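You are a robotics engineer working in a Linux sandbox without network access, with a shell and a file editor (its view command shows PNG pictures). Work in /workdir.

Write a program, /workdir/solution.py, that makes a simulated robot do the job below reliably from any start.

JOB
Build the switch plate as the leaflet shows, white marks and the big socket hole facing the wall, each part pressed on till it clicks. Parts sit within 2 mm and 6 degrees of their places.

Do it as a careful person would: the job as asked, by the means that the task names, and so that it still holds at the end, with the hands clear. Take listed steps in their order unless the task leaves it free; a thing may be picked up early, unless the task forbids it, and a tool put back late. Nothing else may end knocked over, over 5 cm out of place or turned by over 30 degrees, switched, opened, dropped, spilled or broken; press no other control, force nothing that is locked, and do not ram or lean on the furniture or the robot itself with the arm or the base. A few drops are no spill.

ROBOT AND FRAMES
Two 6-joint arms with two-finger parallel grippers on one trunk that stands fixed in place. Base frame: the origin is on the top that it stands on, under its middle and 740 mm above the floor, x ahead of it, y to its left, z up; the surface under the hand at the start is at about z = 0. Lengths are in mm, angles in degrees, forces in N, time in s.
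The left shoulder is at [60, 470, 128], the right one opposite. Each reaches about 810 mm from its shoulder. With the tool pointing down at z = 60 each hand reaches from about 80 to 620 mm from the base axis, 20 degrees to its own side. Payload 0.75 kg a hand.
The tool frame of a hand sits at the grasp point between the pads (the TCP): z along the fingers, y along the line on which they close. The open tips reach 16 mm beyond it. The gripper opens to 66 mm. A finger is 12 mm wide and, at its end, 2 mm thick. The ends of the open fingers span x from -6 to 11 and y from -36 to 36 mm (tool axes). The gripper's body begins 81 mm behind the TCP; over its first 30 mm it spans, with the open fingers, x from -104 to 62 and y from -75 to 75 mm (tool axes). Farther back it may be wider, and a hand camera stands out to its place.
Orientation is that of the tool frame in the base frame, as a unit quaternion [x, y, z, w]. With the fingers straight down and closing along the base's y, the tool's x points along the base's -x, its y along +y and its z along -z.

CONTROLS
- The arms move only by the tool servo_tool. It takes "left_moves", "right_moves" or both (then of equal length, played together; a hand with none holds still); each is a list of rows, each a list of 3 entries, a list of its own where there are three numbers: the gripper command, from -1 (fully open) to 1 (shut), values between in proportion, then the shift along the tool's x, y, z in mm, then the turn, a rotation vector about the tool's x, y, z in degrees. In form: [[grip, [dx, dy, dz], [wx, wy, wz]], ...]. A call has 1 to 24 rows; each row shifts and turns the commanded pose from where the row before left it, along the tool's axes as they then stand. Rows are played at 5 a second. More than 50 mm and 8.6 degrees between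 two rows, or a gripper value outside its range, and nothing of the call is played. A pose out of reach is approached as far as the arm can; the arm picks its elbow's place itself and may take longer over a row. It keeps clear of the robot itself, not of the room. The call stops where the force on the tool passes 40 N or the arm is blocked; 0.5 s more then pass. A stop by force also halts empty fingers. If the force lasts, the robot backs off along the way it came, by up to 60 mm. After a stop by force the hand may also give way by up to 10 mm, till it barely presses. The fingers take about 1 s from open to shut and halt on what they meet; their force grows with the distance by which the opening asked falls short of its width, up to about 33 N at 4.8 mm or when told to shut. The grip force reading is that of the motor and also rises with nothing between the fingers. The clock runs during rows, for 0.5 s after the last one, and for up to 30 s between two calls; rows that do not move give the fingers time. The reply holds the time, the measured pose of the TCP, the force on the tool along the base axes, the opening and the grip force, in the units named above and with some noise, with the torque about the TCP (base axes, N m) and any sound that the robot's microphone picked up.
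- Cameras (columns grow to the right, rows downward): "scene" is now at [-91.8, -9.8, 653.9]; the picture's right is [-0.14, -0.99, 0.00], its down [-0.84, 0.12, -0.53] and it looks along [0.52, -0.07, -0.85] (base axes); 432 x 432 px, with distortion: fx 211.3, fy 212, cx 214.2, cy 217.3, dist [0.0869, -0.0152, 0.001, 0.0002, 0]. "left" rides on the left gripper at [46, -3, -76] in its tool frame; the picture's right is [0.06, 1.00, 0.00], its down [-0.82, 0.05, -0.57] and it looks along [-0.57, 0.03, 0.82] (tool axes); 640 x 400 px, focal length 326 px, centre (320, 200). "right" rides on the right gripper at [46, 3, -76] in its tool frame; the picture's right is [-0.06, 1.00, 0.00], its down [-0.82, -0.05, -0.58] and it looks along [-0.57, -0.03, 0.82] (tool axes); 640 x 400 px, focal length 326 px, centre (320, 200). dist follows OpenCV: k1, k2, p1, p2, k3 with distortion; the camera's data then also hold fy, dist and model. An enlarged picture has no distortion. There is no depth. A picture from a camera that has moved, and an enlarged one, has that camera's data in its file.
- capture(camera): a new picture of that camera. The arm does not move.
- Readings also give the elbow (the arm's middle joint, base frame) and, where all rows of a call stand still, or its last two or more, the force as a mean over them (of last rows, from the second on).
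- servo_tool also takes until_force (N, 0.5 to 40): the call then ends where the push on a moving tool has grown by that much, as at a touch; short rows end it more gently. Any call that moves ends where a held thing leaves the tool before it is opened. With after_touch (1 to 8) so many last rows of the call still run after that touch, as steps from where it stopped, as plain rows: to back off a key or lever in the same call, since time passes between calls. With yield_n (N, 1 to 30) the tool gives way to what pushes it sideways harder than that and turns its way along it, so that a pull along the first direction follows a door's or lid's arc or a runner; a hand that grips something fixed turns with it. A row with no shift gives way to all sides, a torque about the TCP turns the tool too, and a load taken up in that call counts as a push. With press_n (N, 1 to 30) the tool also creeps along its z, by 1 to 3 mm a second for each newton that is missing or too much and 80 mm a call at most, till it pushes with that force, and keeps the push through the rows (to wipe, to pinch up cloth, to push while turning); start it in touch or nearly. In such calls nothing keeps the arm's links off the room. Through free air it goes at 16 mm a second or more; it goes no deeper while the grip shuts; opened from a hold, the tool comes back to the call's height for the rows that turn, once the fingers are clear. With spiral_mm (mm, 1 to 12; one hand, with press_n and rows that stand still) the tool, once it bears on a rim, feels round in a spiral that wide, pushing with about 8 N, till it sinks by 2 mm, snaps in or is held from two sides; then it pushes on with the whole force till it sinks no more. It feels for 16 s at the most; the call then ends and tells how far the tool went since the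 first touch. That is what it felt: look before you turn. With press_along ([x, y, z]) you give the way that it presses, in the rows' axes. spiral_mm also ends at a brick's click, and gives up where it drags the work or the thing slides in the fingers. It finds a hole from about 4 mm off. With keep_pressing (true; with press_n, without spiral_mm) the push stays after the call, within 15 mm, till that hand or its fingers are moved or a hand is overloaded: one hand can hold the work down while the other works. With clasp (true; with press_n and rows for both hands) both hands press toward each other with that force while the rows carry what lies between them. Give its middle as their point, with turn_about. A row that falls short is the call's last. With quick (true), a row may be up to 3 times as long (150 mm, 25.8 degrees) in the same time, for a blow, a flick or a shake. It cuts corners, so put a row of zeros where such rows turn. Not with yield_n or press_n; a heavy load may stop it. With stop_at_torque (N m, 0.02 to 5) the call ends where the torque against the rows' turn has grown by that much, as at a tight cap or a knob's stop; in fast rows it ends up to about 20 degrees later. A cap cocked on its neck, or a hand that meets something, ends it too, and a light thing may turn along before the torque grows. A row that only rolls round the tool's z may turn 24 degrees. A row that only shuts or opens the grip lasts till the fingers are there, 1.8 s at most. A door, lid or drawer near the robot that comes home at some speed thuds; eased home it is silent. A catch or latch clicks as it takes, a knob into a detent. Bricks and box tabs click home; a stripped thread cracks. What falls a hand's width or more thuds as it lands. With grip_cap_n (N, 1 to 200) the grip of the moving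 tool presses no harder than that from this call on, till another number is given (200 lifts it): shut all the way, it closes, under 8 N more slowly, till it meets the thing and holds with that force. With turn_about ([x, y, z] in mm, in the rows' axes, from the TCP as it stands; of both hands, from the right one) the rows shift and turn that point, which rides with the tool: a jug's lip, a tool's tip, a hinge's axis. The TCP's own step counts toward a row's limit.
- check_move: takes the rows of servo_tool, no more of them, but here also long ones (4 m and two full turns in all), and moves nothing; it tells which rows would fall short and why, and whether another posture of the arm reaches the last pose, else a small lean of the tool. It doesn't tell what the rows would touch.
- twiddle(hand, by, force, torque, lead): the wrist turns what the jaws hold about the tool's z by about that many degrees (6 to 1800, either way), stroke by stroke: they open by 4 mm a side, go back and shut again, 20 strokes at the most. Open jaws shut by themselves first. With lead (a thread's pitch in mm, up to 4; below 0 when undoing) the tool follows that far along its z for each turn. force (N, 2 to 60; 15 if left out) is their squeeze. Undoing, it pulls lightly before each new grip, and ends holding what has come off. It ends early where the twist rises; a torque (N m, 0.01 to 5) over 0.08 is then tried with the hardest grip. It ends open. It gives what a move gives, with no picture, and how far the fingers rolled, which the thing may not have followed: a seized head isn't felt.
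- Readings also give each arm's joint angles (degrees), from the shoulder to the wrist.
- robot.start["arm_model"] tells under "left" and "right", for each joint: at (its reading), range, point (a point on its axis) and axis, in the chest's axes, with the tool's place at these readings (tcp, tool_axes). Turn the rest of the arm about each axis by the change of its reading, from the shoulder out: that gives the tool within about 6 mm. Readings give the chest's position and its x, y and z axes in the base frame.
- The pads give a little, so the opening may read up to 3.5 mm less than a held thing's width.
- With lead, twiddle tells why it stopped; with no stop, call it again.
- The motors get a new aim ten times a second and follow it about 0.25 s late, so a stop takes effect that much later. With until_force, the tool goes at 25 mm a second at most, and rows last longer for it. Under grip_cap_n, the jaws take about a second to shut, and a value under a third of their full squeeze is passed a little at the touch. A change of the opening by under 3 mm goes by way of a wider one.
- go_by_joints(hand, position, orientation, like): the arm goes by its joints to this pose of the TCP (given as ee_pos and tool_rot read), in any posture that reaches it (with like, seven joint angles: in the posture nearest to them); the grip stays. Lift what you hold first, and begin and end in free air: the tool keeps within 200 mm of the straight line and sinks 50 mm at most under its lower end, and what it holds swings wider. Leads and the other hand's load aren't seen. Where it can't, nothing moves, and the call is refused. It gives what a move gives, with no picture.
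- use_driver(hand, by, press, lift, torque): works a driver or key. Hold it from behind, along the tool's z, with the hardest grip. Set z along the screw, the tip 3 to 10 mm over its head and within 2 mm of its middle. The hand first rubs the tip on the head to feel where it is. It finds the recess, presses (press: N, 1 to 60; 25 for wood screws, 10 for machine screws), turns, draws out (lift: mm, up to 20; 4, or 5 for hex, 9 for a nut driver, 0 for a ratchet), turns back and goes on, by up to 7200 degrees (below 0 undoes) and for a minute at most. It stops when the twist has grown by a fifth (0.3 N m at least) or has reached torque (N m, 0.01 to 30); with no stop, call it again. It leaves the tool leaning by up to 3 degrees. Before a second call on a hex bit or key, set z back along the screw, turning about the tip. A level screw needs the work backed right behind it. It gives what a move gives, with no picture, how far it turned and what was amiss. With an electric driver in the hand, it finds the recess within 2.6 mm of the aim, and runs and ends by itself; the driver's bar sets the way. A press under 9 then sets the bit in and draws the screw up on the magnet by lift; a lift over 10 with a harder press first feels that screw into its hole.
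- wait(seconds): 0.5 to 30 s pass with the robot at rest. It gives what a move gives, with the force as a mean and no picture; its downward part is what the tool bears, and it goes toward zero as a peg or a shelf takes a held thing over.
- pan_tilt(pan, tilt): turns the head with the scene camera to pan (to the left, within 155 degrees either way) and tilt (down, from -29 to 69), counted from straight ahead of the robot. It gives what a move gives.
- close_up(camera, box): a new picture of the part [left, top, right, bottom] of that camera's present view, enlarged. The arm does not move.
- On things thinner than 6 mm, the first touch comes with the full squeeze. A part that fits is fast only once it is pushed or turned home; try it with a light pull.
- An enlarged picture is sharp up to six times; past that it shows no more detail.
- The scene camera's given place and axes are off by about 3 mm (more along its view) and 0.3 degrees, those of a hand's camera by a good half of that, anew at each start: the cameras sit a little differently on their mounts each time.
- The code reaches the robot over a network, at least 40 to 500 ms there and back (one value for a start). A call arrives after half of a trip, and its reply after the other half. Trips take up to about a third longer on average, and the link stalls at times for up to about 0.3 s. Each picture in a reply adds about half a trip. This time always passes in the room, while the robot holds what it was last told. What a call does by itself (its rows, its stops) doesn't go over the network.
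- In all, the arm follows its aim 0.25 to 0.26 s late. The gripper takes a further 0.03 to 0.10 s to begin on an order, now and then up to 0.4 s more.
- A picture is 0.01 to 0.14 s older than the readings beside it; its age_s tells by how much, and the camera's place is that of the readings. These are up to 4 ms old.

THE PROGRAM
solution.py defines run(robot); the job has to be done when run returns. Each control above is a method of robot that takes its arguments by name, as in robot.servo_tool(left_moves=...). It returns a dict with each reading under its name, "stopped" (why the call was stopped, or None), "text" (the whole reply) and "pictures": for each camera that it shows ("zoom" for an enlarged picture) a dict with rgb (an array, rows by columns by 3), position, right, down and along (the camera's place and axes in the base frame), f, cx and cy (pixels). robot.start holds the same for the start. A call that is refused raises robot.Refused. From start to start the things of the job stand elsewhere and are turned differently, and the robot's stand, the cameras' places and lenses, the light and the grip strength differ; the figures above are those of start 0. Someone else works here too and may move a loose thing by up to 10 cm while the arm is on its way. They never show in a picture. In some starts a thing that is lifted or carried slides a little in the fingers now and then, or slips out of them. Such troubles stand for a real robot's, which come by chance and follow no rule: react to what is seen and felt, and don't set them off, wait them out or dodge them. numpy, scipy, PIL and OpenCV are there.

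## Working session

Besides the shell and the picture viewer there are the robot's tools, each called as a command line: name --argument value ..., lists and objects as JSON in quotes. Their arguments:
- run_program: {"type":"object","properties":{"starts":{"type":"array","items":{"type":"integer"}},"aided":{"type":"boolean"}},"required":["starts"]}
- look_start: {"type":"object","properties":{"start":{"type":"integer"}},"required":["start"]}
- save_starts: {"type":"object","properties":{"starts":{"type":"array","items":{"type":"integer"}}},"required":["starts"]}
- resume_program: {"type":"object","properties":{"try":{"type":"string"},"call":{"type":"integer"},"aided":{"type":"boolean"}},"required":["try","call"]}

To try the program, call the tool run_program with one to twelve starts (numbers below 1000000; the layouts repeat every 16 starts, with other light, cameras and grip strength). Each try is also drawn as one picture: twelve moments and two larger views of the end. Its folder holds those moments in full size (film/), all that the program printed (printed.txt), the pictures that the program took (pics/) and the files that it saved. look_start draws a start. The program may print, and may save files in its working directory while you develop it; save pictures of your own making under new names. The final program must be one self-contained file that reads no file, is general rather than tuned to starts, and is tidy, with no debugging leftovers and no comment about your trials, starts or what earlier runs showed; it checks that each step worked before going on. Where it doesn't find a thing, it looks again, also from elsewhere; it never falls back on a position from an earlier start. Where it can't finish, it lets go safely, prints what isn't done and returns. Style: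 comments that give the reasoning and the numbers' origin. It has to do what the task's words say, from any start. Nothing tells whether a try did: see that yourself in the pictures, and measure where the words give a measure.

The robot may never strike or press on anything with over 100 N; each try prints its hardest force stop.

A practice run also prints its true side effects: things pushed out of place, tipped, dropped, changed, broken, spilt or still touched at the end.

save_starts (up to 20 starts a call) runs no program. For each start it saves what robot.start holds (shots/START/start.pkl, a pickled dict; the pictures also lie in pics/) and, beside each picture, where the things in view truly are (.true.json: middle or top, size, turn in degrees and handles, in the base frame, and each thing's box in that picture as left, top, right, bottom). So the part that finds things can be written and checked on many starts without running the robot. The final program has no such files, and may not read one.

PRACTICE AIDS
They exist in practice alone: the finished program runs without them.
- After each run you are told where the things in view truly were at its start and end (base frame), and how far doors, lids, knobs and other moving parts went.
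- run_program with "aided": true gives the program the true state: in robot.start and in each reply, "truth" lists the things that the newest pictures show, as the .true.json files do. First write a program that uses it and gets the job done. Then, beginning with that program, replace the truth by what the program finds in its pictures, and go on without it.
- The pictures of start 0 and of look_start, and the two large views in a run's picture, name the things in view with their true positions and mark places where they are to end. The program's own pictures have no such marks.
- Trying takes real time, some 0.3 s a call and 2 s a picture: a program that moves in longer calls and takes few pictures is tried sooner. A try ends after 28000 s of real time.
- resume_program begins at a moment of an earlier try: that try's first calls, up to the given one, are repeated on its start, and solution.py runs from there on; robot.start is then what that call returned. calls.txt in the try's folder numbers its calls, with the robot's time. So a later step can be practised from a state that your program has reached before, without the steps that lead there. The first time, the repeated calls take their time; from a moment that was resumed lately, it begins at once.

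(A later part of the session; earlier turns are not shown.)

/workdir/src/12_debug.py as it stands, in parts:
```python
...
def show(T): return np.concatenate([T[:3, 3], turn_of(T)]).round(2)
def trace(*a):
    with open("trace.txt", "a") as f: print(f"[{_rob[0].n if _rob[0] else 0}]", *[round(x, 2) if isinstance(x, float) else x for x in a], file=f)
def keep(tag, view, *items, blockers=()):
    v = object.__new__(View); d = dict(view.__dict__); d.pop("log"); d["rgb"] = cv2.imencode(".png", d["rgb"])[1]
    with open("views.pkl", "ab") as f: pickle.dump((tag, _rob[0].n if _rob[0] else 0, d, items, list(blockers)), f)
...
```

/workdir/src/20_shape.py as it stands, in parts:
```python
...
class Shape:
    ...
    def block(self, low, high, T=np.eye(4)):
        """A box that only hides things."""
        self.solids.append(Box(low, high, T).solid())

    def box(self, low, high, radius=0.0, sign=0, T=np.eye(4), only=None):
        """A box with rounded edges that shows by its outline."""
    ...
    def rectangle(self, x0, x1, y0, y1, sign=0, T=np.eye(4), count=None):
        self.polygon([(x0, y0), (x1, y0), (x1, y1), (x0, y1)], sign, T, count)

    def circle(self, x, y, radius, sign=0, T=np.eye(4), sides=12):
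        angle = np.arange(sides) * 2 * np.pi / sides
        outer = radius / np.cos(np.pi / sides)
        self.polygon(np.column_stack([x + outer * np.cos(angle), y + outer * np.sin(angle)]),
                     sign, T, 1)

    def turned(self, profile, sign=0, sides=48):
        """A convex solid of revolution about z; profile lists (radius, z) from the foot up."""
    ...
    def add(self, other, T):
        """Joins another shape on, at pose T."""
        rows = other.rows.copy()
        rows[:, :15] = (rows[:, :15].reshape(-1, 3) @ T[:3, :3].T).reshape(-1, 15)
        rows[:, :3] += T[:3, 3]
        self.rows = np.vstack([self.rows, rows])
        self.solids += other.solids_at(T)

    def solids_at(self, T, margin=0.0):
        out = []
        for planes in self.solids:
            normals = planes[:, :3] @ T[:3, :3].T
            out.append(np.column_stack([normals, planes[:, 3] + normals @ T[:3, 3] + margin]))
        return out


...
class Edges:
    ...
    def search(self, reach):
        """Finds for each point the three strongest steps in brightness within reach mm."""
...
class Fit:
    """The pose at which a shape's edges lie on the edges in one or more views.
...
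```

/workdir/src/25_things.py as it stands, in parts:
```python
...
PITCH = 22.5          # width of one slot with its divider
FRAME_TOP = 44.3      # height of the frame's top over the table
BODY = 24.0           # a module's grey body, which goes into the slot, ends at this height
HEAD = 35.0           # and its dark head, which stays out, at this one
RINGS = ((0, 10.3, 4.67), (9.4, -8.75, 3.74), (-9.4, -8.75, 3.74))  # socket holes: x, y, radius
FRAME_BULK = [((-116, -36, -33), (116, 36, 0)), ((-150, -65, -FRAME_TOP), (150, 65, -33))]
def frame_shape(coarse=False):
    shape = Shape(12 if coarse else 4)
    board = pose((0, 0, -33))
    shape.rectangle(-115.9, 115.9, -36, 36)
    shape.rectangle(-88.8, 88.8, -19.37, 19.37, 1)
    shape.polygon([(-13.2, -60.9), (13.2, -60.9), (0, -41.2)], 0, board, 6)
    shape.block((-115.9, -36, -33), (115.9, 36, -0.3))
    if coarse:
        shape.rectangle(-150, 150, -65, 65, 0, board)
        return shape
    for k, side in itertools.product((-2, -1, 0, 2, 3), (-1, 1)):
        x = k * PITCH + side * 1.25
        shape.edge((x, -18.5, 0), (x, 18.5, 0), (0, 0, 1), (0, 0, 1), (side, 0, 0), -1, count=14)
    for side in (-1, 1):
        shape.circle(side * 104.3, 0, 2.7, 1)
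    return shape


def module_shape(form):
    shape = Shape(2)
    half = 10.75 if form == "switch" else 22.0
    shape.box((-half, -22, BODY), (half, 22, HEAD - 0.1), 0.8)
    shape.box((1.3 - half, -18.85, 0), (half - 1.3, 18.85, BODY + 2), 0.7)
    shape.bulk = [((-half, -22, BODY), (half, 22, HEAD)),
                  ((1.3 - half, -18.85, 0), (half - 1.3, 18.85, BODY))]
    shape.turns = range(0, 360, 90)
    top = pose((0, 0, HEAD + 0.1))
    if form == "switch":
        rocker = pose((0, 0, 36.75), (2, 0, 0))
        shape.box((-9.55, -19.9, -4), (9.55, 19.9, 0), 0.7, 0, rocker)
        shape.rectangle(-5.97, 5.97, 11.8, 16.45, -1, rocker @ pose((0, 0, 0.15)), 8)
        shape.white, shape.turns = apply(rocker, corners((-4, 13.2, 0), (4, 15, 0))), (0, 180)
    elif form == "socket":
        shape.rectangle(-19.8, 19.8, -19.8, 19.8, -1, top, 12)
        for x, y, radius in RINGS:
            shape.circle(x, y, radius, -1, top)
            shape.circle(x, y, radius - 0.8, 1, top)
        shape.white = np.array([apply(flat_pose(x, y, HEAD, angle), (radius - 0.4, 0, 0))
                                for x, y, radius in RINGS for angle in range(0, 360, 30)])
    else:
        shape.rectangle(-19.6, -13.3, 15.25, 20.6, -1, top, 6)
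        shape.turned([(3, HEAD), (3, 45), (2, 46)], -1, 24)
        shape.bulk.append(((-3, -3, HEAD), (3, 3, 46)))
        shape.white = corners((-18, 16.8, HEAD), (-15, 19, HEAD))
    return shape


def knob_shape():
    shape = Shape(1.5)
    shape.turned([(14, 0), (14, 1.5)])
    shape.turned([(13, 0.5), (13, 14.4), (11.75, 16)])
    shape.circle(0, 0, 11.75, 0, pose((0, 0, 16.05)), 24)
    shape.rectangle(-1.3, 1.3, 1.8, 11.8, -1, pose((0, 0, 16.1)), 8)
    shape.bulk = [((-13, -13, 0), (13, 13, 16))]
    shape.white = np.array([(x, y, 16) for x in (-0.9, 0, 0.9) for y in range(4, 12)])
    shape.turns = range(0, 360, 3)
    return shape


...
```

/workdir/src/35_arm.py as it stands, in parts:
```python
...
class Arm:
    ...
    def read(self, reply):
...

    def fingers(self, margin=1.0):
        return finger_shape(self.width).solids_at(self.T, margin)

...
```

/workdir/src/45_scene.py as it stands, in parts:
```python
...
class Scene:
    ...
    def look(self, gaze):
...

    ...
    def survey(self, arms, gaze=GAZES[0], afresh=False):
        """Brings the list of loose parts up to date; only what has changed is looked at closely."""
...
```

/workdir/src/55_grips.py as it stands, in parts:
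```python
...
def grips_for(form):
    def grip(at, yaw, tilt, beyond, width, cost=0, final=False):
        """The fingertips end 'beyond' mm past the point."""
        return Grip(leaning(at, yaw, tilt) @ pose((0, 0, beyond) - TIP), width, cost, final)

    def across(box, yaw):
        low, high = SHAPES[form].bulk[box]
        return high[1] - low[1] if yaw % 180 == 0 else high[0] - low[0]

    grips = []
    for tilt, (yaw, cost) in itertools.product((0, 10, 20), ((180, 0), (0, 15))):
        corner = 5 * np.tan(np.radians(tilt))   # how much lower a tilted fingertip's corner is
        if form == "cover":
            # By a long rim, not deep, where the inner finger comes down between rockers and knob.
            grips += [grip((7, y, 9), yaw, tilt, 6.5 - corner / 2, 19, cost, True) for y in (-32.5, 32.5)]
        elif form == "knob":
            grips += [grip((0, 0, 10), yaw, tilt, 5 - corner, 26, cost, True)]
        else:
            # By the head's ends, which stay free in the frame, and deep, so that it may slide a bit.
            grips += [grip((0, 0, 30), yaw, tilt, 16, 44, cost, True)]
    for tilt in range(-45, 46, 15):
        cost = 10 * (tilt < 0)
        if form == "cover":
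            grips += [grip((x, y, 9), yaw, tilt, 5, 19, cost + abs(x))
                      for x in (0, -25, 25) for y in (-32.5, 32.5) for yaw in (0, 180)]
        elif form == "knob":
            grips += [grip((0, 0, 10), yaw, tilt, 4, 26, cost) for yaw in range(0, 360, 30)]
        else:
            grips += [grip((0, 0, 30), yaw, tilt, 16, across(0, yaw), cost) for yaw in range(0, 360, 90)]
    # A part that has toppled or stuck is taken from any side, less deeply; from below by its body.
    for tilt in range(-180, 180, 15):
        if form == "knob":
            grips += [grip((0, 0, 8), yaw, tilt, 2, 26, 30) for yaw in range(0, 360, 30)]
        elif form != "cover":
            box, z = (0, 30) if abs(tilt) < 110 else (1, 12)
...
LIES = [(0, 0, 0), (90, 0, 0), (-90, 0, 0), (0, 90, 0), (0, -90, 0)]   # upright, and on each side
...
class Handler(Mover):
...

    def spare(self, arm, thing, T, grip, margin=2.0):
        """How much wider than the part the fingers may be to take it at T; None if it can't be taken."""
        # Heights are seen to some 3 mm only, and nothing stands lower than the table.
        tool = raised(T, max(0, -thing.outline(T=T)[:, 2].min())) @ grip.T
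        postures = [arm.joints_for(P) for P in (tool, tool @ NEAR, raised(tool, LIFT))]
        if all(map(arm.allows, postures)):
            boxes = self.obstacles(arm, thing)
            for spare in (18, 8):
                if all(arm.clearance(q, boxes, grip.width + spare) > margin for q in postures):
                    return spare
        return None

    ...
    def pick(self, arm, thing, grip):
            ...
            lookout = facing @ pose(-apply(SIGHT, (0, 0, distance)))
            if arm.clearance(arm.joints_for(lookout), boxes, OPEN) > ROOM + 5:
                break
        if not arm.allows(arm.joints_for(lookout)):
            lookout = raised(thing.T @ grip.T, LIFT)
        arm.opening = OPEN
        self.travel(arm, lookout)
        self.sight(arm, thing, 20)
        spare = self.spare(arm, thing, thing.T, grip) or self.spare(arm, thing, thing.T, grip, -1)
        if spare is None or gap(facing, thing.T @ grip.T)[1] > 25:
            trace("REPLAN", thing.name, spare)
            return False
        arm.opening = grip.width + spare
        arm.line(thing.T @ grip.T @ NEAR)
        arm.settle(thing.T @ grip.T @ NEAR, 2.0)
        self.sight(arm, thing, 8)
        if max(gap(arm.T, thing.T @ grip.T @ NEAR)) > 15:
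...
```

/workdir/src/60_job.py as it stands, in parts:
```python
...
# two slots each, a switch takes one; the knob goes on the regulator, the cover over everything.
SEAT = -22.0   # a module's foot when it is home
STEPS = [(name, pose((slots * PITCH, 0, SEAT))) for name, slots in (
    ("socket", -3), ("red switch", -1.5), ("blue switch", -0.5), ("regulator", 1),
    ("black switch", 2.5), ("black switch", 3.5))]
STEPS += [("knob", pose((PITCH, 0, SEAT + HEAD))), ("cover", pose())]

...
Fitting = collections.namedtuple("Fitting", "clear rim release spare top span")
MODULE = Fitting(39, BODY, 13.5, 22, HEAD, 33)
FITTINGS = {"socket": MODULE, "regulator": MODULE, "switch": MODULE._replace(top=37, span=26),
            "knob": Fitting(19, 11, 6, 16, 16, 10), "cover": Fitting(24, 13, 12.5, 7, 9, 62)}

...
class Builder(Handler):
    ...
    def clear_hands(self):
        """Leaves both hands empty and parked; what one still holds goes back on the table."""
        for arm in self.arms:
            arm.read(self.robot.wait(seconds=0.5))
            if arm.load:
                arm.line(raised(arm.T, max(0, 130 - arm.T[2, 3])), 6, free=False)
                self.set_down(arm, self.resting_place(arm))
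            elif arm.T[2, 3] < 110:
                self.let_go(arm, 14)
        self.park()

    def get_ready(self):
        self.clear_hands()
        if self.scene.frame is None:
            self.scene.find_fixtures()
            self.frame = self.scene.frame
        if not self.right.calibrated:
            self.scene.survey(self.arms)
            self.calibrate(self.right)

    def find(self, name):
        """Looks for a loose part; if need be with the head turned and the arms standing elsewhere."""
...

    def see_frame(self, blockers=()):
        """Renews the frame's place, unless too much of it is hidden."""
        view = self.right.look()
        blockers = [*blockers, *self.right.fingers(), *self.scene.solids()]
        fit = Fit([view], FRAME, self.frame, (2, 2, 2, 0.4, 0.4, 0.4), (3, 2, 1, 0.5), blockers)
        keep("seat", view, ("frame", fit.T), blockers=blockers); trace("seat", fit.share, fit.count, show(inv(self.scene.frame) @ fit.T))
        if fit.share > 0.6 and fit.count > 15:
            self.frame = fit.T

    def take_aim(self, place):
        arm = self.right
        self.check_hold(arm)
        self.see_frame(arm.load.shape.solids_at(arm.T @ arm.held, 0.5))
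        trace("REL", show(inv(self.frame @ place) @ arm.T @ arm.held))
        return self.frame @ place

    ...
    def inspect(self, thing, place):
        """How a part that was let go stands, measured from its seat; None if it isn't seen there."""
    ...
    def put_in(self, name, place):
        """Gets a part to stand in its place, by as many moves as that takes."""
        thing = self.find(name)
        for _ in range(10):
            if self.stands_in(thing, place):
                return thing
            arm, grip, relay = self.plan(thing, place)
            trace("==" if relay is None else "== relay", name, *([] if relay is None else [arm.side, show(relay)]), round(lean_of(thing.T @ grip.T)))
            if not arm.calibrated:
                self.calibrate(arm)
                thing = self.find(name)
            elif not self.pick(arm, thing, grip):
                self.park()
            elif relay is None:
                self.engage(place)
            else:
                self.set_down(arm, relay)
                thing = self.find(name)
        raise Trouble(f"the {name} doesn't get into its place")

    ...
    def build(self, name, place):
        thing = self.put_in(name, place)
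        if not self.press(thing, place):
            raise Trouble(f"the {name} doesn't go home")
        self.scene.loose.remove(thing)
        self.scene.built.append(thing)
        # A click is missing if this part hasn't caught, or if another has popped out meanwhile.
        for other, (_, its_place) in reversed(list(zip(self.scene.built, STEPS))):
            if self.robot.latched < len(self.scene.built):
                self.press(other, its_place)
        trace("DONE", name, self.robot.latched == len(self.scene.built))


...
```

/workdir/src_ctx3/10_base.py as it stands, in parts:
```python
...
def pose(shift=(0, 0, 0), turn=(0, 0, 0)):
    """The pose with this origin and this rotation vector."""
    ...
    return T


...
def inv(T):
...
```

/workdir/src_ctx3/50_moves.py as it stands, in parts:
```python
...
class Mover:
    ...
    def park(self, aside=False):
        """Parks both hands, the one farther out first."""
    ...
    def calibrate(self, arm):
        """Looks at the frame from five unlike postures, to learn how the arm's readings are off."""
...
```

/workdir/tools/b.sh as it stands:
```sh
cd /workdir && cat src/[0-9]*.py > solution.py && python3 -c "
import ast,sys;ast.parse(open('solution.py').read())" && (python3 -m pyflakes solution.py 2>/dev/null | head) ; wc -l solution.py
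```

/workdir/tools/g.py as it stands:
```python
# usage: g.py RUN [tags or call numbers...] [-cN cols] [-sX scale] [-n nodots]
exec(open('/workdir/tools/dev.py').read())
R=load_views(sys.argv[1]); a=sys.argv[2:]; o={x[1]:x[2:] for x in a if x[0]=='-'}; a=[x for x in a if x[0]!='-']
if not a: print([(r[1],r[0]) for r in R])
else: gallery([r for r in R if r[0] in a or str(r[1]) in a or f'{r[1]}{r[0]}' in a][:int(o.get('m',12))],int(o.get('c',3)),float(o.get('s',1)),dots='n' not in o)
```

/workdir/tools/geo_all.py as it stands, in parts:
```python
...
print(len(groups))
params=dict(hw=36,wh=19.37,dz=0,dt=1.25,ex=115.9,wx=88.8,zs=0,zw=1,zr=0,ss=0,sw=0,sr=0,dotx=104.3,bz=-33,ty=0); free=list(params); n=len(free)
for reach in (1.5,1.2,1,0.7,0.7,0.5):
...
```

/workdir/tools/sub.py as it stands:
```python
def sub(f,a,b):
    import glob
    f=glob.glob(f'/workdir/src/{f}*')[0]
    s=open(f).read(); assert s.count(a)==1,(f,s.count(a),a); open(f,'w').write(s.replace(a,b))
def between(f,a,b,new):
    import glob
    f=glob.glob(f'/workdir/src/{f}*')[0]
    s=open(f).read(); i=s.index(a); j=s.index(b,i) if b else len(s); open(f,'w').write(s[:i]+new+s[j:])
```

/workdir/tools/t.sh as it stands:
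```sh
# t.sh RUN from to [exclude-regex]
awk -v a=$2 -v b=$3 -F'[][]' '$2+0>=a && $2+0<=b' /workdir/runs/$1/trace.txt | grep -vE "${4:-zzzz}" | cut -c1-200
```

```bash
cd /workdir && cat > /tmp/e.py <<'E'
exec(open('/workdir/tools/sub.py').read())
sub('25','FRAME_TOP = 44.3 ','FRAME_TOP = 46.0 ')
sub('25','BODY = 24.0 ','BODY = 23.8 ')
sub('25','((0, 10.3, 4.67), (9.4, -8.75, 3.74), (-9.4, -8.75, 3.74))','((0, 10.45, 4.75), (9.5, -8.85, 3.8), (-9.5, -8.85, 3.8))')
sub('25','shape.rectangle(-115.9, 115.9, -36, 36)','shape.rectangle(-115.9, 115.9, -35.85, 35.85)')
sub('25','shape.rectangle(-88.8, 88.8, -19.37, 19.37, 1)','shape.rectangle(-89, 89, -19.65, 19.65, 1)')
sub('25','shape.block((-115.9, -36, -33), (115.9, 36, -0.3))','shape.block((-115.9, -35.85, -33), (115.9, 35.85, -0.3))')
sub('25','side * 1.25','side * 1.17')
sub('25','side * 104.3','side * 104.4')
between('25','''    half = 10.75''','''    shape.turns = range(0, 360, 90)''','''    half = 10.95 if form == "switch" else 22.2
    shape.box((-half, -22.2, BODY), (half, 22.2, HEAD - 0.1), 0.8)
    shape.box((1.4 - half, -18.85, 0), (half - 1.4, 18.85, BODY + 2), 0.7)
    shape.bulk = [((-half, -22.2, BODY), (half, 22.2, HEAD)),
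                  ((1.4 - half, -18.85, 0), (half - 1.4, 18.85, BODY))]
''')
sub('25','pose((0, 0, 36.75), (2, 0, 0))','pose((0, 0, 36.85), (1.4, 0, 0))')
sub('25','(-9.55, -19.9, -4), (9.55, 19.9, 0)','(-9.67, -20.25, -4), (9.67, 20.25, 0)')
sub('25','(-5.97, 5.97, 11.8, 16.45,','(-6.17, 6.17, 11.85, 16.6,')
sub('25','(-19.8, 19.8, -19.8, 19.8,','(-20.1, 20.1, -20.1, 20.1,')
sub('25','(-19.6, -13.3, 15.25, 20.6,','(-19.75, -13.4, 15.4, 20.7,')
sub('25','[(3, HEAD), (3, 45), (2, 46)]','[(3.05, HEAD), (3.05, 43.8), (1.5, 45.4)]')
sub('25','''    shape.turned([(14, 0), (14, 1.5)])
    shape.turned([(13, 0.5), (13, 14.4), (11.75, 16)])
    shape.circle(0, 0, 11.75, 0, pose((0, 0, 16.05)), 24)
    shape.rectangle(-1.3, 1.3, 1.8, 11.8,''','''    shape.turned([(14.2, 0), (14.2, 1.5)])
    shape.turned([(13.2, 0.5), (13.2, 14.4), (11.95, 16)])
    shape.circle(0, 0, 11.95, 0, pose((0, 0, 16.05)), 24)
    shape.rectangle(-1.3, 1.3, 1.8, 12,''')
sub('60','SEAT = -22.0 ','SEAT = -23.4 ')
sub('60','pose((PITCH, 0, SEAT + HEAD))','pose((PITCH, 0, 12))')
sub('60','MODULE = Fitting(39, BODY, 13.5, 22, HEAD, 33)','MODULE = Fitting(40, 24.8, 14.5, 22, HEAD, 33)')
between('60','''    def see_frame''','''    def take_aim''','''    def see_frame(self, blockers):
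        """Renews the frame's place; the parts that are built in hide its edges, but lend it theirs."""
        work = frame_shape()
        for thing, (_, place) in zip(self.scene.built, STEPS):
            work.add(thing.shape, place)
        view = self.right.look()
        blockers = blockers + self.right.fingers() + [
            solid for thing in self.scene.loose for solid in thing.shape.solids_at(thing.T)]
        fit = Fit([view], work, self.frame, (2, 2, 2, 0.4, 0.4, 0.4), (3, 2, 1, 0.5), blockers)
        keep("seat", view, ("frame", fit.T), blockers=blockers); trace("seat", fit.share, fit.count, show(inv(self.scene.frame) @ fit.T))
        if fit.share > 0.6 and fit.count > 15:
            self.frame = fit.T

''')
sub('60','''        trace("DONE", name, self.robot.latched == len(self.scene.built))
''','''        trace("DONE", name, self.robot.latched == len(self.scene.built)); after(self, thing, place)
''')
open('/workdir/src/12_debug.py','a').write('''
def after(b, thing, place):
    if thing.form in ("knob", "cover"):
        T = thing.T; b.scene.built.pop(); b.inspect(thing, place); thing.T = T; b.scene.built.append(thing)
''')
E
python3 /tmp/e.py; sed -i 's/hw=36,wh=19.37,dz=0,dt=1.25,ex=115.9,wx=88.8,zs=0,zw=1/hw=35.85,wh=19.65,dz=0,dt=1.17,ex=115.9,wx=89,zs=0,zw=0/' tools/geo_all.py; python3 tools/geo_all.py 021_start105 021_start106 021_start109 021_start110 019_start12 | tail -2; grep -E "cal left|TROUBLE" runs/021_start109/trace.txt | head -12 | cut -c1-150; grep -E "cover" runs/021_start106/trace.txt | grep -v survey | cut -c1-150; python3 tools/g.py 021_start109 | tr ')' '\n' | grep cal | head -15 | tr '\n' ' '
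```

```text
hw=35.83 wh=19.62 dz=0.06 dt=1.16 ex=115.88 wx=88.98 zs=-0.11 zw=0.13 zr=-0.04 ss=-0.46 sw=-0.17 sr=-0.51 dotx=104.43 bz=-33.21 ty=-0.04 share 0.964
[0.01 0.01 0.03 0.   0.03 0.01 0.03 0.03 0.03 0.02 0.02 0.04 0.03 0.05 0.03]
[499] cal left [60.51 32.14 52.83  2.61 75.51 47.7 ] 0.48 [14.46 -1.36 11.26  2.02 -2.49  0.93]
[504] cal left [  39.92   40.79   45.56   30.41   78.36 -108.3 ] 0.35 [17.74 -2.36 -5.18  3.5  -2.48  2.76]
[509] cal left [ 53.68  16.15  87.38   7.9   42.97 -56.4 ] 0.33 [16.59 -3.34  7.8   0.75 -4.33  0.72]
[514] cal left [ 78.66  40.13  47.82 -32.81  83.91  33.9 ] 0.34 [28.   -2.3   7.85  3.71 -2.8  -0.57]
[519] cal left [ 73.46  23.58  76.19 -24.41  54.37  88.9 ] 0.38 [ 17.35 -20.97  24.09  -1.    -4.19  -1.88]
[524] cal left [49.79 46.4  28.35 16.9  94.93  0.2 ] 0.22 [21.48 -1.72 18.19  0.1  -9.76 -0.61]
[529] cal left [ 44.81  24.83  74.1   29.4   62.49 -19.1 ] 0.35 [15.1   1.52 -0.69  2.05 -2.67  1.69]
[534] cal left [ 64.64  16.2   87.47 -16.49  45.77 -12.8 ] 0.36 [23.81 -6.92  8.13 -0.77 -5.66 -1.7 ]
[539] cal left [ 68.89  44.64  30.87 -17.2   93.54  -1.2 ] 0.33 [30.21  0.53 -0.1  -1.39 -3.18 -0.11]
[539] TROUBLE the left hand's camera doesn't find the frame
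[549] cal left [60.32 32.23 52.55  2.61 75.74 47.2 ] 0.48 [14.52 -1.34 11.19  2.07 -2.39  0.98]
[554] cal left [  39.94   40.56   46.6    31.01   77.77 -108.8 ] 0.38 [18.21 -5.03 -9.7   1.52 -0.62  1.83]
[808] == relay cover right [ 110. -200.    0.   -0.   -0. -100.] 1
[811] sight cover [0.83] 141 [-0.21  1.33  0.85 -0.28 -0.73  0.19] [476.82 -29.22  14.18] 0.36
[813] sight cover [0.9] 122 [-0.47 -0.76  0.44  0.11  0.24 -0.05] [476.35 -29.97  14.62] 0.23
[825] hold cover 0.98 18.0 [-0.13  0.08 -1.15  0.06  2.25  0.02] tip [-25.04  32.43   4.13]
[830] hold cover 1.0 18.0 [-0.48 -0.06 -0.2  -0.16  0.02  0.03] tip [-24.54  32.5    4.42]
[842] == cover 1
[845] sight cover [1.0] 245 [-0.55  0.11 -0.57 -0.4  -0.77 -0.25] [ 109.71 -198.34   -2.31] 0.33
[847] sight cover [1.0] 175 [ 0.34  0.38  0.37 -0.02 -0.01  0.01] [ 110.05 -197.96   -1.93] 0.35
[854] TROUBLE the cover has slipped out of the fingers
[863] == cover 1
[866] sight cover [1.0] 244 [-0.13  0.13 -0.92 -0.55 -0.78 -0.23] [ 121.15 -200.84   -2.18] 0.31
[866] REPLAN cover None
[868] == cover 0
[871] sight cover [0.91] 225 [ 0.26 -0.2  -0.08  0.16 -0.06  0.01] [ 121.41 -201.04   -2.26] 0.2
[873] sight cover [0.99] 173 [ 0.06 -0.89  0.73  0.01 -0.09 -0.11] [ 121.47 -201.93   -1.52] 0.26
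[877] TROUBLE the cover has slipped out of the fingers
[886] == cover 1
[889] sight cover [1.0] 244 [-0.57  0.07 -0.75 -0.6  -0.61 -0.25] [ 131.59 -206.84   -1.99] 0.33
[891] sight cover [1.0] 175 [ 0.8   0.25  1.05  0.06 -0.17 -0.03] [ 132.4  -206.6    -0.94] 0.29
[899] hold cover 1.0 18.0 [ 0.69  0.14 -1.03 -0.04  0.24 -0.1 ] tip [  6.36 -32.63   3.54]
[903] hold cover 0.95 18.0 [-0.64 -0.07 -2.53 -0.41 -0.75  0.  ] tip [  7.07 -32.6    5.74]
[915] hold cover 1.0 18.0 [-0.02  0.03 -0.05  0.01 -0.   -0.  ] tip [  7.1  -32.63   5.8 ]
[921] hold cover 1.0 18.0 [ 0.15  0.    0.06 -0.15 -0.01 -0.01] tip [  6.96 -32.64   5.65]
[928] inspect cover 0.99 [-1.41 -0.77  0.71  0.21 -0.43 -0.12]
[941] PRESSED cover 0.35 12 16.3 1
[943] DONE cover True
[(24, 'cal' , (29, 'cal' , (34, 'cal' , (40, 'cal' , (46, 'cal' , (499, 'cal' , (504, 'cal' , (509, 'cal' , (514, 'cal' , (519, 'cal' , (524, 'cal' , (529, 'cal' , (534, 'cal' , (539, 'cal' , (549, 'cal' 
```

```bash
cd /workdir && sh tools/t.sh 021_start106 813 903 | grep -v "survey" | cut -c1-110
```

```text
[813] sight cover [0.9] 122 [-0.47 -0.76  0.44  0.11  0.24 -0.05] [476.35 -29.97  14.62] 0.23
[815]   settle [-0.12 -1.16  1.9  -0.31  0.27 -0.04] [-0.04  0.89 -0.18 -0.07  0.02 -0.13] [ 0.17  1.5   0.26 
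[816]   settle [ 1.33  0.66  0.93  0.17 -0.18 -0.01] [0.07 0.68 0.12 0.02 0.3  0.02] [ 0.14  1.34  0.69 -0.01 
[817]   settle [ 0.53 -0.52  0.74 -0.15  0.12 -0.04] [0.04 0.28 0.05 0.01 0.   0.  ] [ 0.09  1.43  0.45 -0.03 
[818]   settle [ 0.75 -0.52  0.95 -0.12  0.08 -0.05] [ 0.07  0.29  0.    0.02 -0.04  0.02] [ 0.02  1.37  0.42 
[819]   settle [ 0.63 -0.5   0.96 -0.07  0.16 -0.08] [ 0.08  0.35  0.02  0.03 -0.01  0.01] [-0.06  1.3   0.42 
[820]   settle [ 0.53 -0.5   0.76 -0.07  0.17 -0.08] [ 0.09  0.36  0.03  0.01 -0.05 -0.01] [-0.11  1.22  0.49 
[821]   settle [ 0.43 -0.4   0.56 -0.06  0.16 -0.06] [ 0.08  0.3   0.02  0.01 -0.06 -0.  ] [-0.14  1.16  0.54 
[822]   settle [ 0.22 -0.3   0.46 -0.07  0.18 -0.05] [ 0.07  0.23  0.01  0.   -0.03 -0.01] [-0.16  1.14  0.55 
[822] at grip [-0.32  0.23 -0.46  0.19 -0.05  0.05]
[823] shut 18.0 [-0.04  0.48  1.32  0.09  0.03 -0.06] 32.5
[825] hold cover 0.98 18.0 [-0.13  0.08 -1.15  0.06  2.25  0.02] tip [-25.04  32.43   4.13]
[830] hold cover 1.0 18.0 [-0.48 -0.06 -0.2  -0.16  0.02  0.03] tip [-24.54  32.5    4.42]
[832]   settle [-0.62  1.14  1.33  0.18  0.05  0.31] [-0.22  0.89  0.06 -0.03 -0.26  0.12] [-0.22  0.88  0.28 
[833]   settle [-0.63  0.62  0.82  0.08  0.07  0.29] [-0.2   0.73  0.11 -0.05  0.02  0.12] [-0.21  0.84  0.32 
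[834] down [-1.61 -0.34 -0.09  0.27  0.36 -0.11]
[842] == cover 1
[845] sight cover [1.0] 245 [-0.55  0.11 -0.57 -0.4  -0.77 -0.25] [ 109.71 -198.34   -2.31] 0.33
[847] sight cover [1.0] 175 [ 0.34  0.38  0.37 -0.02 -0.01  0.01] [ 110.05 -197.96   -1.93] 0.35
[849]   settle [ 0.57  1.83  2.    0.1   0.03 -0.07] [-0.08  0.86  0.21 -0.02 -0.29 -0.01] [ 0.01  0.74  0.25 
[850]   settle [ 0.21  0.75  1.32 -0.21  0.14 -0.07] [-0.    0.84  0.19 -0.01  0.2  -0.04] [ 0.01  0.8   0.17 
[851]   settle [-0.13 -0.1   1.08 -0.41  0.2  -0.07] [ 0.    0.7   0.11 -0.01  0.04 -0.03] [ 0.02  0.69  0.18 
[852]   settle [ 0.2   0.28 -0.23 -0.45  0.21 -0.08] [-0.01  0.89  0.01 -0.02 -0.26 -0.03] [-0.01  1.05  0.12 
[852] at grip [ 0.45  0.17  0.2   0.12 -0.48  0.08]
[853] shut 18.0 [ 0.34  0.24  0.21 -0.09 -0.49 -0.24] 32.8
[854] TROUBLE the cover has slipped out of the fingers
[863] == cover 1
[866] sight cover [1.0] 244 [-0.13  0.13 -0.92 -0.55 -0.78 -0.23] [ 121.15 -200.84   -2.18] 0.31
[866] REPLAN cover None
[868] == cover 0
[871] sight cover [0.91] 225 [ 0.26 -0.2  -0.08  0.16 -0.06  0.01] [ 121.41 -201.04   -2.26] 0.2
[873] sight cover [0.99] 173 [ 0.06 -0.89  0.73  0.01 -0.09 -0.11] [ 121.47 -201.93   -1.52] 0.26
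[875]   settle [-0.42  0.34  0.33 -0.11 -0.03  0.17] [ 0.08  0.64  0.15 -0.02 -0.3  -0.02] [ 0.18  0.71  0.4  
[875] at grip [-0.25  0.52 -0.32  0.06  0.1  -0.17]
[876] shut 18.0 [ 0.37  0.16 -0.38  0.06  0.38 -0.15] 32.9
[877]   >> servo_tool stopped in row 7 (right hand): the held thing left the tool; the commanded pose is now t
[877] TROUBLE the cover has slipped out of the fingers
[886] == cover 1
[889] sight cover [1.0] 244 [-0.57  0.07 -0.75 -0.6  -0.61 -0.25] [ 131.59 -206.84   -1.99] 0.33
[891] sight cover [1.0] 175 [ 0.8   0.25  1.05  0.06 -0.17 -0.03] [ 132.4  -206.6    -0.94] 0.29
[893]   settle [ 0.36  1.08  1.89  0.28 -0.07  0.02] [-0.05  0.87  0.06 -0.02 -0.14  0.01] [ 0.01  0.72  0.32 
[894]   settle [ 0.37  0.77  1.39  0.25 -0.06  0.01] [-0.02  0.79  0.13 -0.01 -0.08  0.01] [-0.01  0.65  0.37 
[895]   settle [ 0.25  0.36  1.17  0.18 -0.04  0.  ] [ 0.01  0.71  0.09 -0.    0.01  0.01] [-0.03  0.51  0.4  
[896]   settle [0.14 0.23 0.44 0.07 0.01 0.01] [ 0.02  0.8   0.03  0.   -0.06  0.01] [-0.03  0.64  0.37  0.03 
[896] at grip [ 0.24  0.09 -0.44  0.03  0.07 -0.01]
[897] shut 18.0 [-0.   -0.07 -0.22  0.06 -0.06 -0.12] 32.9
[899] hold cover 1.0 18.0 [ 0.69  0.14 -1.03 -0.04  0.24 -0.1 ] tip [  6.36 -32.63   3.54]
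[903] hold cover 0.95 18.0 [-0.64 -0.07 -2.53 -0.41 -0.75  0.  ] tip [  7.07 -32.6    5.74]
```

```bash
cd /workdir && cat > tools/slides.py <<'E'
import sys,glob,re,numpy as np
for r in sys.argv[1:]:
  for d in sorted(glob.glob(f'/workdir/runs/{r}*')):
    out=[];picks=0;k=0
    for l in open(d+'/trace.txt'):
        if '] shut' in l: picks+=1;k=0
        m=re.search(r'\[(\d+)\] hold (\w+) (\S+) (\S+) \[(.*?)\]',l)
        if m:
            v=np.array(m[5].split(),float);k+=1
            if np.linalg.norm(v[:3])>2.2 or abs(v[3:]).max()>4: out.append(f'{m[1]}:{m[2][:3]}#{k}({v[0]:.0f},{v[2]:.1f},{v[4]:.0f})')
        if 'slipped' in l: out.append('OUT#%d'%(k+1))
    print(d[-12:],picks,' '.join(out[:10]))
E
python3 tools/slides.py 018 019 021
```

```text
s/018_start1 12 94:soc#2(-0,-2.7,0)
s/018_start2 9 
s/018_start3 9 568:kno#1(0,-2.3,-0) 572:kno#2(0,-1.6,-0)
s/018_start4 10 
s/018_start5 3 195:swi#2(1,-3.6,-1)
s/018_start6 10 
s/018_start7 11 72:soc#1(0,-4.9,0) 75:soc#2(-0,-3.0,0) 149:swi#2(0,-2.4,-1) 294:swi#2(0,-2.3,-1) 551:swi#2(0,-5.0,-1) OUT#2
s/018_start8 9 264:swi#2(0,-3.2,-0) 376:reg#2(-0,-4.1,0) 515:swi#1(0,-4.4,0)
/019_start10 5 
/019_start11 3 88:soc#1(0,-7.9,1) 92:soc#2(0,-5.0,0)
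/019_start12 12 
s/019_start9 6 527:swi#4(2,0.9,-5) 572:swi#6(1,2.7,-12)
021_start105 11 239:swi#2(0,-4.4,-1) 875:swi#32(-0,-3.0,0) 2692:swi#12(-0,-3.6,0) 2839:swi#25(-0,-3.5,0)
021_start106 15 404:reg#1(1,-9.6,-0) 600:swi#1(-0,-4.3,-0) 760:kno#2(-0,-2.4,-0) OUT#1 OUT#1 903:cov#2(-1,-2.5,-1)
021_start107 0 
021_start109 5 414:swi#2(-0,-4.5,1)
021_start110 11 714:kno#1(-1,-4.2,-1) 717:kno#2(-1,-0.4,0)
021_start111 3 
```

```bash
cd /workdir && cat > /tmp/e.py <<'E'
exec(open('/workdir/tools/sub.py').read())
sub('60','''        if not self.right.calibrated:
            self.scene.survey(self.arms)
            self.calibrate(self.right)
''','''        for arm in self.arms:
            if not arm.calibrated:
                self.scene.survey(self.arms)
                self.calibrate(arm)
                self.park()
''')
sub('60','''            if not arm.calibrated:
                self.calibrate(arm)
                thing = self.find(name)
            elif not self.pick''','''            if not self.pick''')
sub('60','Fitting(24, 13, 12.5, 7, 9, 62)','Fitting(30, 12.5, 12, 7, 9, 62)')
sub('55','6.5 - corner / 2, 19, cost, True','7.5 - corner, 19, cost, True')
sub('55','''        corner = 5 * np.tan(np.radians(tilt))   # how much lower a tilted fingertip's corner is
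''','')
sub('55','7.5 - corner, 19','down(7.5, tilt), 19')
sub('55','5 - corner, 26','down(5, tilt), 26')
sub('55','yaw, tilt, 5, 19, cost + abs(x)','yaw, tilt, down(7.5, tilt), 19, cost + abs(x)')
sub('55','grip((0, 0, 10), yaw, tilt, 4, 26, cost)','grip((0, 0, 10), yaw, tilt, down(7, tilt), 26, cost)')
sub('55','''    def across(box''','''    def down(depth, tilt):
        """How far a tilted fingertip, 10 mm wide, may go for its lower corner to get so deep."""
        return (depth - 5 * np.sin(np.radians(abs(tilt)))) / np.cos(np.radians(tilt))

    def across(box''')
sub('55','margin=2.0','margin=1.0')
sub('55','self.spare(arm, thing, thing.T, grip, -1)','self.spare(arm, thing, thing.T, grip, -1.5)')
E
python3 /tmp/e.py; sh tools/b.sh
```

```text
1829 solution.py
```

run_program --starts '[121,123,125,127,113,114]'

```text
start 121: the program ran to its end; ended at 1325 s after 752 calls; force stops 0; side effects: none; picture: runs/022_start121/film.png
truly, at the start (base frame, mm): socket module middle [53.0, -112.0, 18.0], turned -93.0 degrees; red switch module middle [91.0, -267.0, 19.0], turned 103.0 degrees; blue switch module middle [222.0, 107.0, 19.0], turned 45.0 degrees; fan regulator module middle [120.0, -186.0, 23.0], turned 35.0 degrees; black switch module middle [113.0, 27.0, 19.0], turned 119.0 degrees; black switch module middle [295.0, -301.0, 19.0], turned 38.0 degrees; fan knob middle [391.0, 182.0, 8.0], turned 26.0 degrees; cover plate middle [374.0, -21.0, 19.0], turned -79.0 degrees; cover rest middle [376.0, -91.0, 8.0], turned -91.0 degrees; switch plate leaflet middle [582.0, -84.0, 133.0], turned -91.0 degrees; parts bin middle [570.0, 400.0, 63.0], turned -90.0 degrees
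truly, at the end (base frame, mm): socket module middle [240.0, -32.0, 40.0], turned -90.0 degrees; red switch module middle [240.0, -66.0, 41.0], turned -90.0 degrees; blue switch module middle [240.0, -89.0, 41.0], turned -90.0 degrees; fan regulator module middle [240.0, -122.0, 45.0], turned -90.0 degrees; black switch module middle [240.0, -156.0, 41.0], turned -90.0 degrees; black switch module middle [240.0, -179.0, 40.0], turned -90.0 degrees; fan knob middle [240.0, -122.0, 66.0], turned -90.0 degrees; cover plate middle [240.0, -100.0, 51.0], turned 90.0 degrees; parts bin middle [570.0, 400.0, 63.0], turned -90.0 degrees; insulating tape middle [570.0, -550.0, 10.0], turned -90.0 degrees

start 123: the program ran to its end; ended at 1019 s after 806 calls; force stops 0; side effects: none; picture: runs/022_start123/film.png
truly, at the start (base frame, mm): socket module middle [417.0, 120.0, 18.0], turned 7.0 degrees; red switch module middle [264.0, -69.0, 19.0], turned 95.0 degrees; blue switch module middle [179.0, 51.0, 19.0], turned -66.0 degrees; fan regulator module middle [341.0, -500.0, 23.0], turned -172.0 degrees; black switch module middle [227.0, -129.0, 19.0], turned -159.0 degrees; black switch module middle [221.0, -317.0, 19.0], turned 158.0 degrees; fan knob middle [296.0, 45.0, 8.0], turned -98.0 degrees; cover plate middle [407.0, -330.0, 12.0], turned -14.0 degrees; cover rest middle [522.0, -147.0, 8.0], turned -90.0 degrees; switch plate leaflet middle [702.0, -93.0, 133.0], turned -88.0 degrees
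truly, at the end (base frame, mm): socket module middle [390.0, -83.0, 40.0], turned -90.0 degrees; red switch module middle [390.0, -116.0, 41.0], turned -90.0 degrees; blue switch module middle [390.0, -139.0, 41.0], turned -90.0 degrees; fan regulator module middle [390.0, -173.0, 45.0], turned -90.0 degrees; black switch module middle [390.0, -206.0, 41.0], turned -90.0 degrees; black switch module middle [390.0, -229.0, 40.0], turned -90.0 degrees; fan knob middle [390.0, -173.0, 66.0], turned -89.0 degrees; cover plate middle [390.0, -150.0, 51.0], turned 90.0 degrees
Setback: the blue switch isn't where it was

start 125: the program ran to its end; ended at 1380 s after 1039 calls; force stops 0; side effects: none; picture: runs/022_start125/film.png
truly, at the start (base frame, mm): socket module middle [272.0, -102.0, 18.0], turned -34.0 degrees; red switch module middle [279.0, -224.0, 19.0], turned 48.0 degrees; blue switch module middle [242.0, 94.0, 19.0], turned -113.0 degrees; fan regulator module middle [471.0, -391.0, 23.0], turned 54.0 degrees; black switch module middle [343.0, 139.0, 19.0], turned 146.0 degrees; black switch module middle [345.0, -315.0, 19.0], turned 108.0 degrees; fan knob middle [482.0, 203.0, 8.0], turned -153.0 degrees; cover plate middle [512.0, 33.0, 15.0], turned 81.0 degrees; cover rest middle [532.0, -139.0, 8.0], turned -84.0 degrees
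truly, at the end (base frame, mm): socket module middle [390.0, -32.0, 40.0], turned -90.0 degrees; red switch module middle [390.0, -66.0, 41.0], turned -90.0 degrees; blue switch module middle [390.0, -89.0, 41.0], turned -90.0 degrees; fan regulator module middle [390.0, -122.0, 45.0], turned -90.0 degrees; black switch module middle [390.0, -179.0, 41.0], turned -90.0 degrees; black switch module middle [390.0, -156.0, 41.0], turned -90.0 degrees; fan knob middle [390.0, -122.0, 66.0], turned -91.0 degrees; cover plate middle [392.0, -101.0, 57.0], turned -90.0 degrees
Setback: the cover doesn't go home
Setback: the cover is nowhere to be seen
Setback: the cover is nowhere to be seen
Setback: the cover is nowhere to be seen
Setback: the cover is nowhere to be seen
Setback: the cover is nowhere to be seen
Not built in: cover

start 127: the program ran to its end; ended at 1102 s after 765 calls; force stops 0; side effects: none; picture: runs/022_start127/film.png
truly, at the start (base frame, mm): socket module middle [370.0, 146.0, 18.0], turned 83.0 degrees; red switch module middle [245.0, -77.0, 19.0], turned 47.0 degrees; blue switch module middle [160.0, -116.0, 19.0], turned -89.0 degrees; fan regulator module middle [429.0, -401.0, 23.0], turned 50.0 degrees; black switch module middle [489.0, 135.0, 19.0], turned 24.0 degrees; black switch module middle [201.0, -212.0, 19.0], turned 44.0 degrees; fan knob middle [250.0, 160.0, 8.0], turned -131.0 degrees; cover plate middle [466.0, -167.0, 17.0], turned 90.0 degrees; cover rest middle [468.0, -132.0, 8.0], turned -91.0 degrees; switch plate leaflet middle [658.0, -125.0, 133.0], turned -94.0 degrees
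truly, at the end (base frame, mm): socket module middle [340.0, -83.0, 40.0], turned -90.0 degrees; red switch module middle [340.0, -116.0, 40.0], turned -90.0 degrees; blue switch module middle [340.0, -139.0, 40.0], turned -90.0 degrees; fan regulator module middle [340.0, -173.0, 45.0], turned -90.0 degrees; black switch module middle [340.0, -229.0, 41.0], turned -90.0 degrees; black switch module middle [340.0, -206.0, 40.0], turned -90.0 degrees; fan knob middle [340.0, -173.0, 66.0], turned -88.0 degrees; cover plate middle [466.0, -167.0, 17.0], turned 90.0 degrees; parts bin middle [670.0, 350.0, 63.0], turned -90.0 degrees; cover rest middle [468.0, -132.0, 8.0], turned -91.0 degrees
Setback: no hand can get at the cover
Setback: no hand can get at the cover
Setback: no hand can get at the cover
Setback: no hand can get at the cover
Setback: no hand can get at the cover
Setback: no hand can get at the cover
Not built in: cover

start 113: the program ran to its end; ended at 1269 s after 834 calls; force stops 0; side effects: none; picture: runs/022_start113/film.png
truly, at the start (base frame, mm): socket module middle [504.0, 162.0, 18.0], turned -174.0 degrees; red switch module middle [448.0, -357.0, 19.0], turned 42.0 degrees; blue switch module middle [170.0, 203.0, 19.0], turned -3.0 degrees; fan regulator module middle [247.0, -474.0, 23.0], turned 167.0 degrees; black switch module middle [352.0, 140.0, 19.0], turned -42.0 degrees; black switch module middle [223.0, -349.0, 19.0], turned 52.0 degrees; fan knob middle [355.0, 46.0, 8.0], turned 94.0 degrees; cover plate middle [479.0, -13.0, 19.0], turned 77.0 degrees; cover rest middle [498.0, -143.0, 8.0], turned -88.0 degrees; switch plate leaflet middle [671.0, -161.0, 133.0], turned -92.0 degrees
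truly, at the end (base frame, mm): socket module middle [340.0, -82.0, 40.0], turned -89.0 degrees; red switch module middle [340.0, -116.0, 41.0], turned -90.0 degrees; blue switch module middle [340.0, -139.0, 40.0], turned -90.0 degrees; fan regulator module middle [340.0, -173.0, 45.0], turned -90.0 degrees; black switch module middle [340.0, -229.0, 41.0], turned -90.0 degrees; black switch module middle [340.0, -206.0, 41.0], turned -90.0 degrees; fan knob middle [340.0, -173.0, 66.0], turned -89.0 degrees; cover plate middle [340.0, -150.0, 51.0], turned 90.0 degrees; parts bin middle [670.0, 350.0, 63.0], turned -90.0 degrees

start 114: the program ran to its end; ended at 1114 s after 859 calls; force stops 0; side effects: none; picture: runs/022_start114/film.png
truly, at the start (base frame, mm): socket module middle [577.0, 148.0, 18.0], turned 81.0 degrees; red switch module middle [495.0, -282.0, 19.0], turned 138.0 degrees; blue switch module middle [206.0, 91.0, 19.0], turned 9.0 degrees; fan regulator module middle [453.0, -420.0, 23.0], turned 2.0 degrees; black switch module middle [197.0, -125.0, 19.0], turned 9.0 degrees; black switch module middle [355.0, -429.0, 19.0], turned -156.0 degrees; fan knob middle [327.0, 125.0, 8.0], turned -70.0 degrees; cover plate middle [480.0, -50.0, 20.0], turned 97.0 degrees; cover rest middle [524.0, -73.0, 8.0], turned -88.0 degrees; switch plate leaflet middle [721.0, -148.0, 133.0], turned -87.0 degrees; parts bin middle [720.0, 350.0, 63.0], turned -90.0 degrees
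truly, at the end (base frame, mm): socket module middle [390.0, -82.0, 40.0], turned -90.0 degrees; red switch module middle [390.0, -116.0, 41.0], turned -90.0 degrees; blue switch module middle [390.0, -139.0, 40.0], turned -90.0 degrees; fan regulator module middle [390.0, -172.0, 45.0], turned -90.0 degrees; black switch module middle [390.0, -206.0, 40.0], turned -90.0 degrees; black switch module middle [390.0, -229.0, 41.0], turned -90.0 degrees; fan knob middle [390.0, -172.0, 66.0], turned -91.0 degrees; cover plate middle [390.0, -150.0, 51.0], turned 90.0 degrees
Setback: the socket isn't where it was
```

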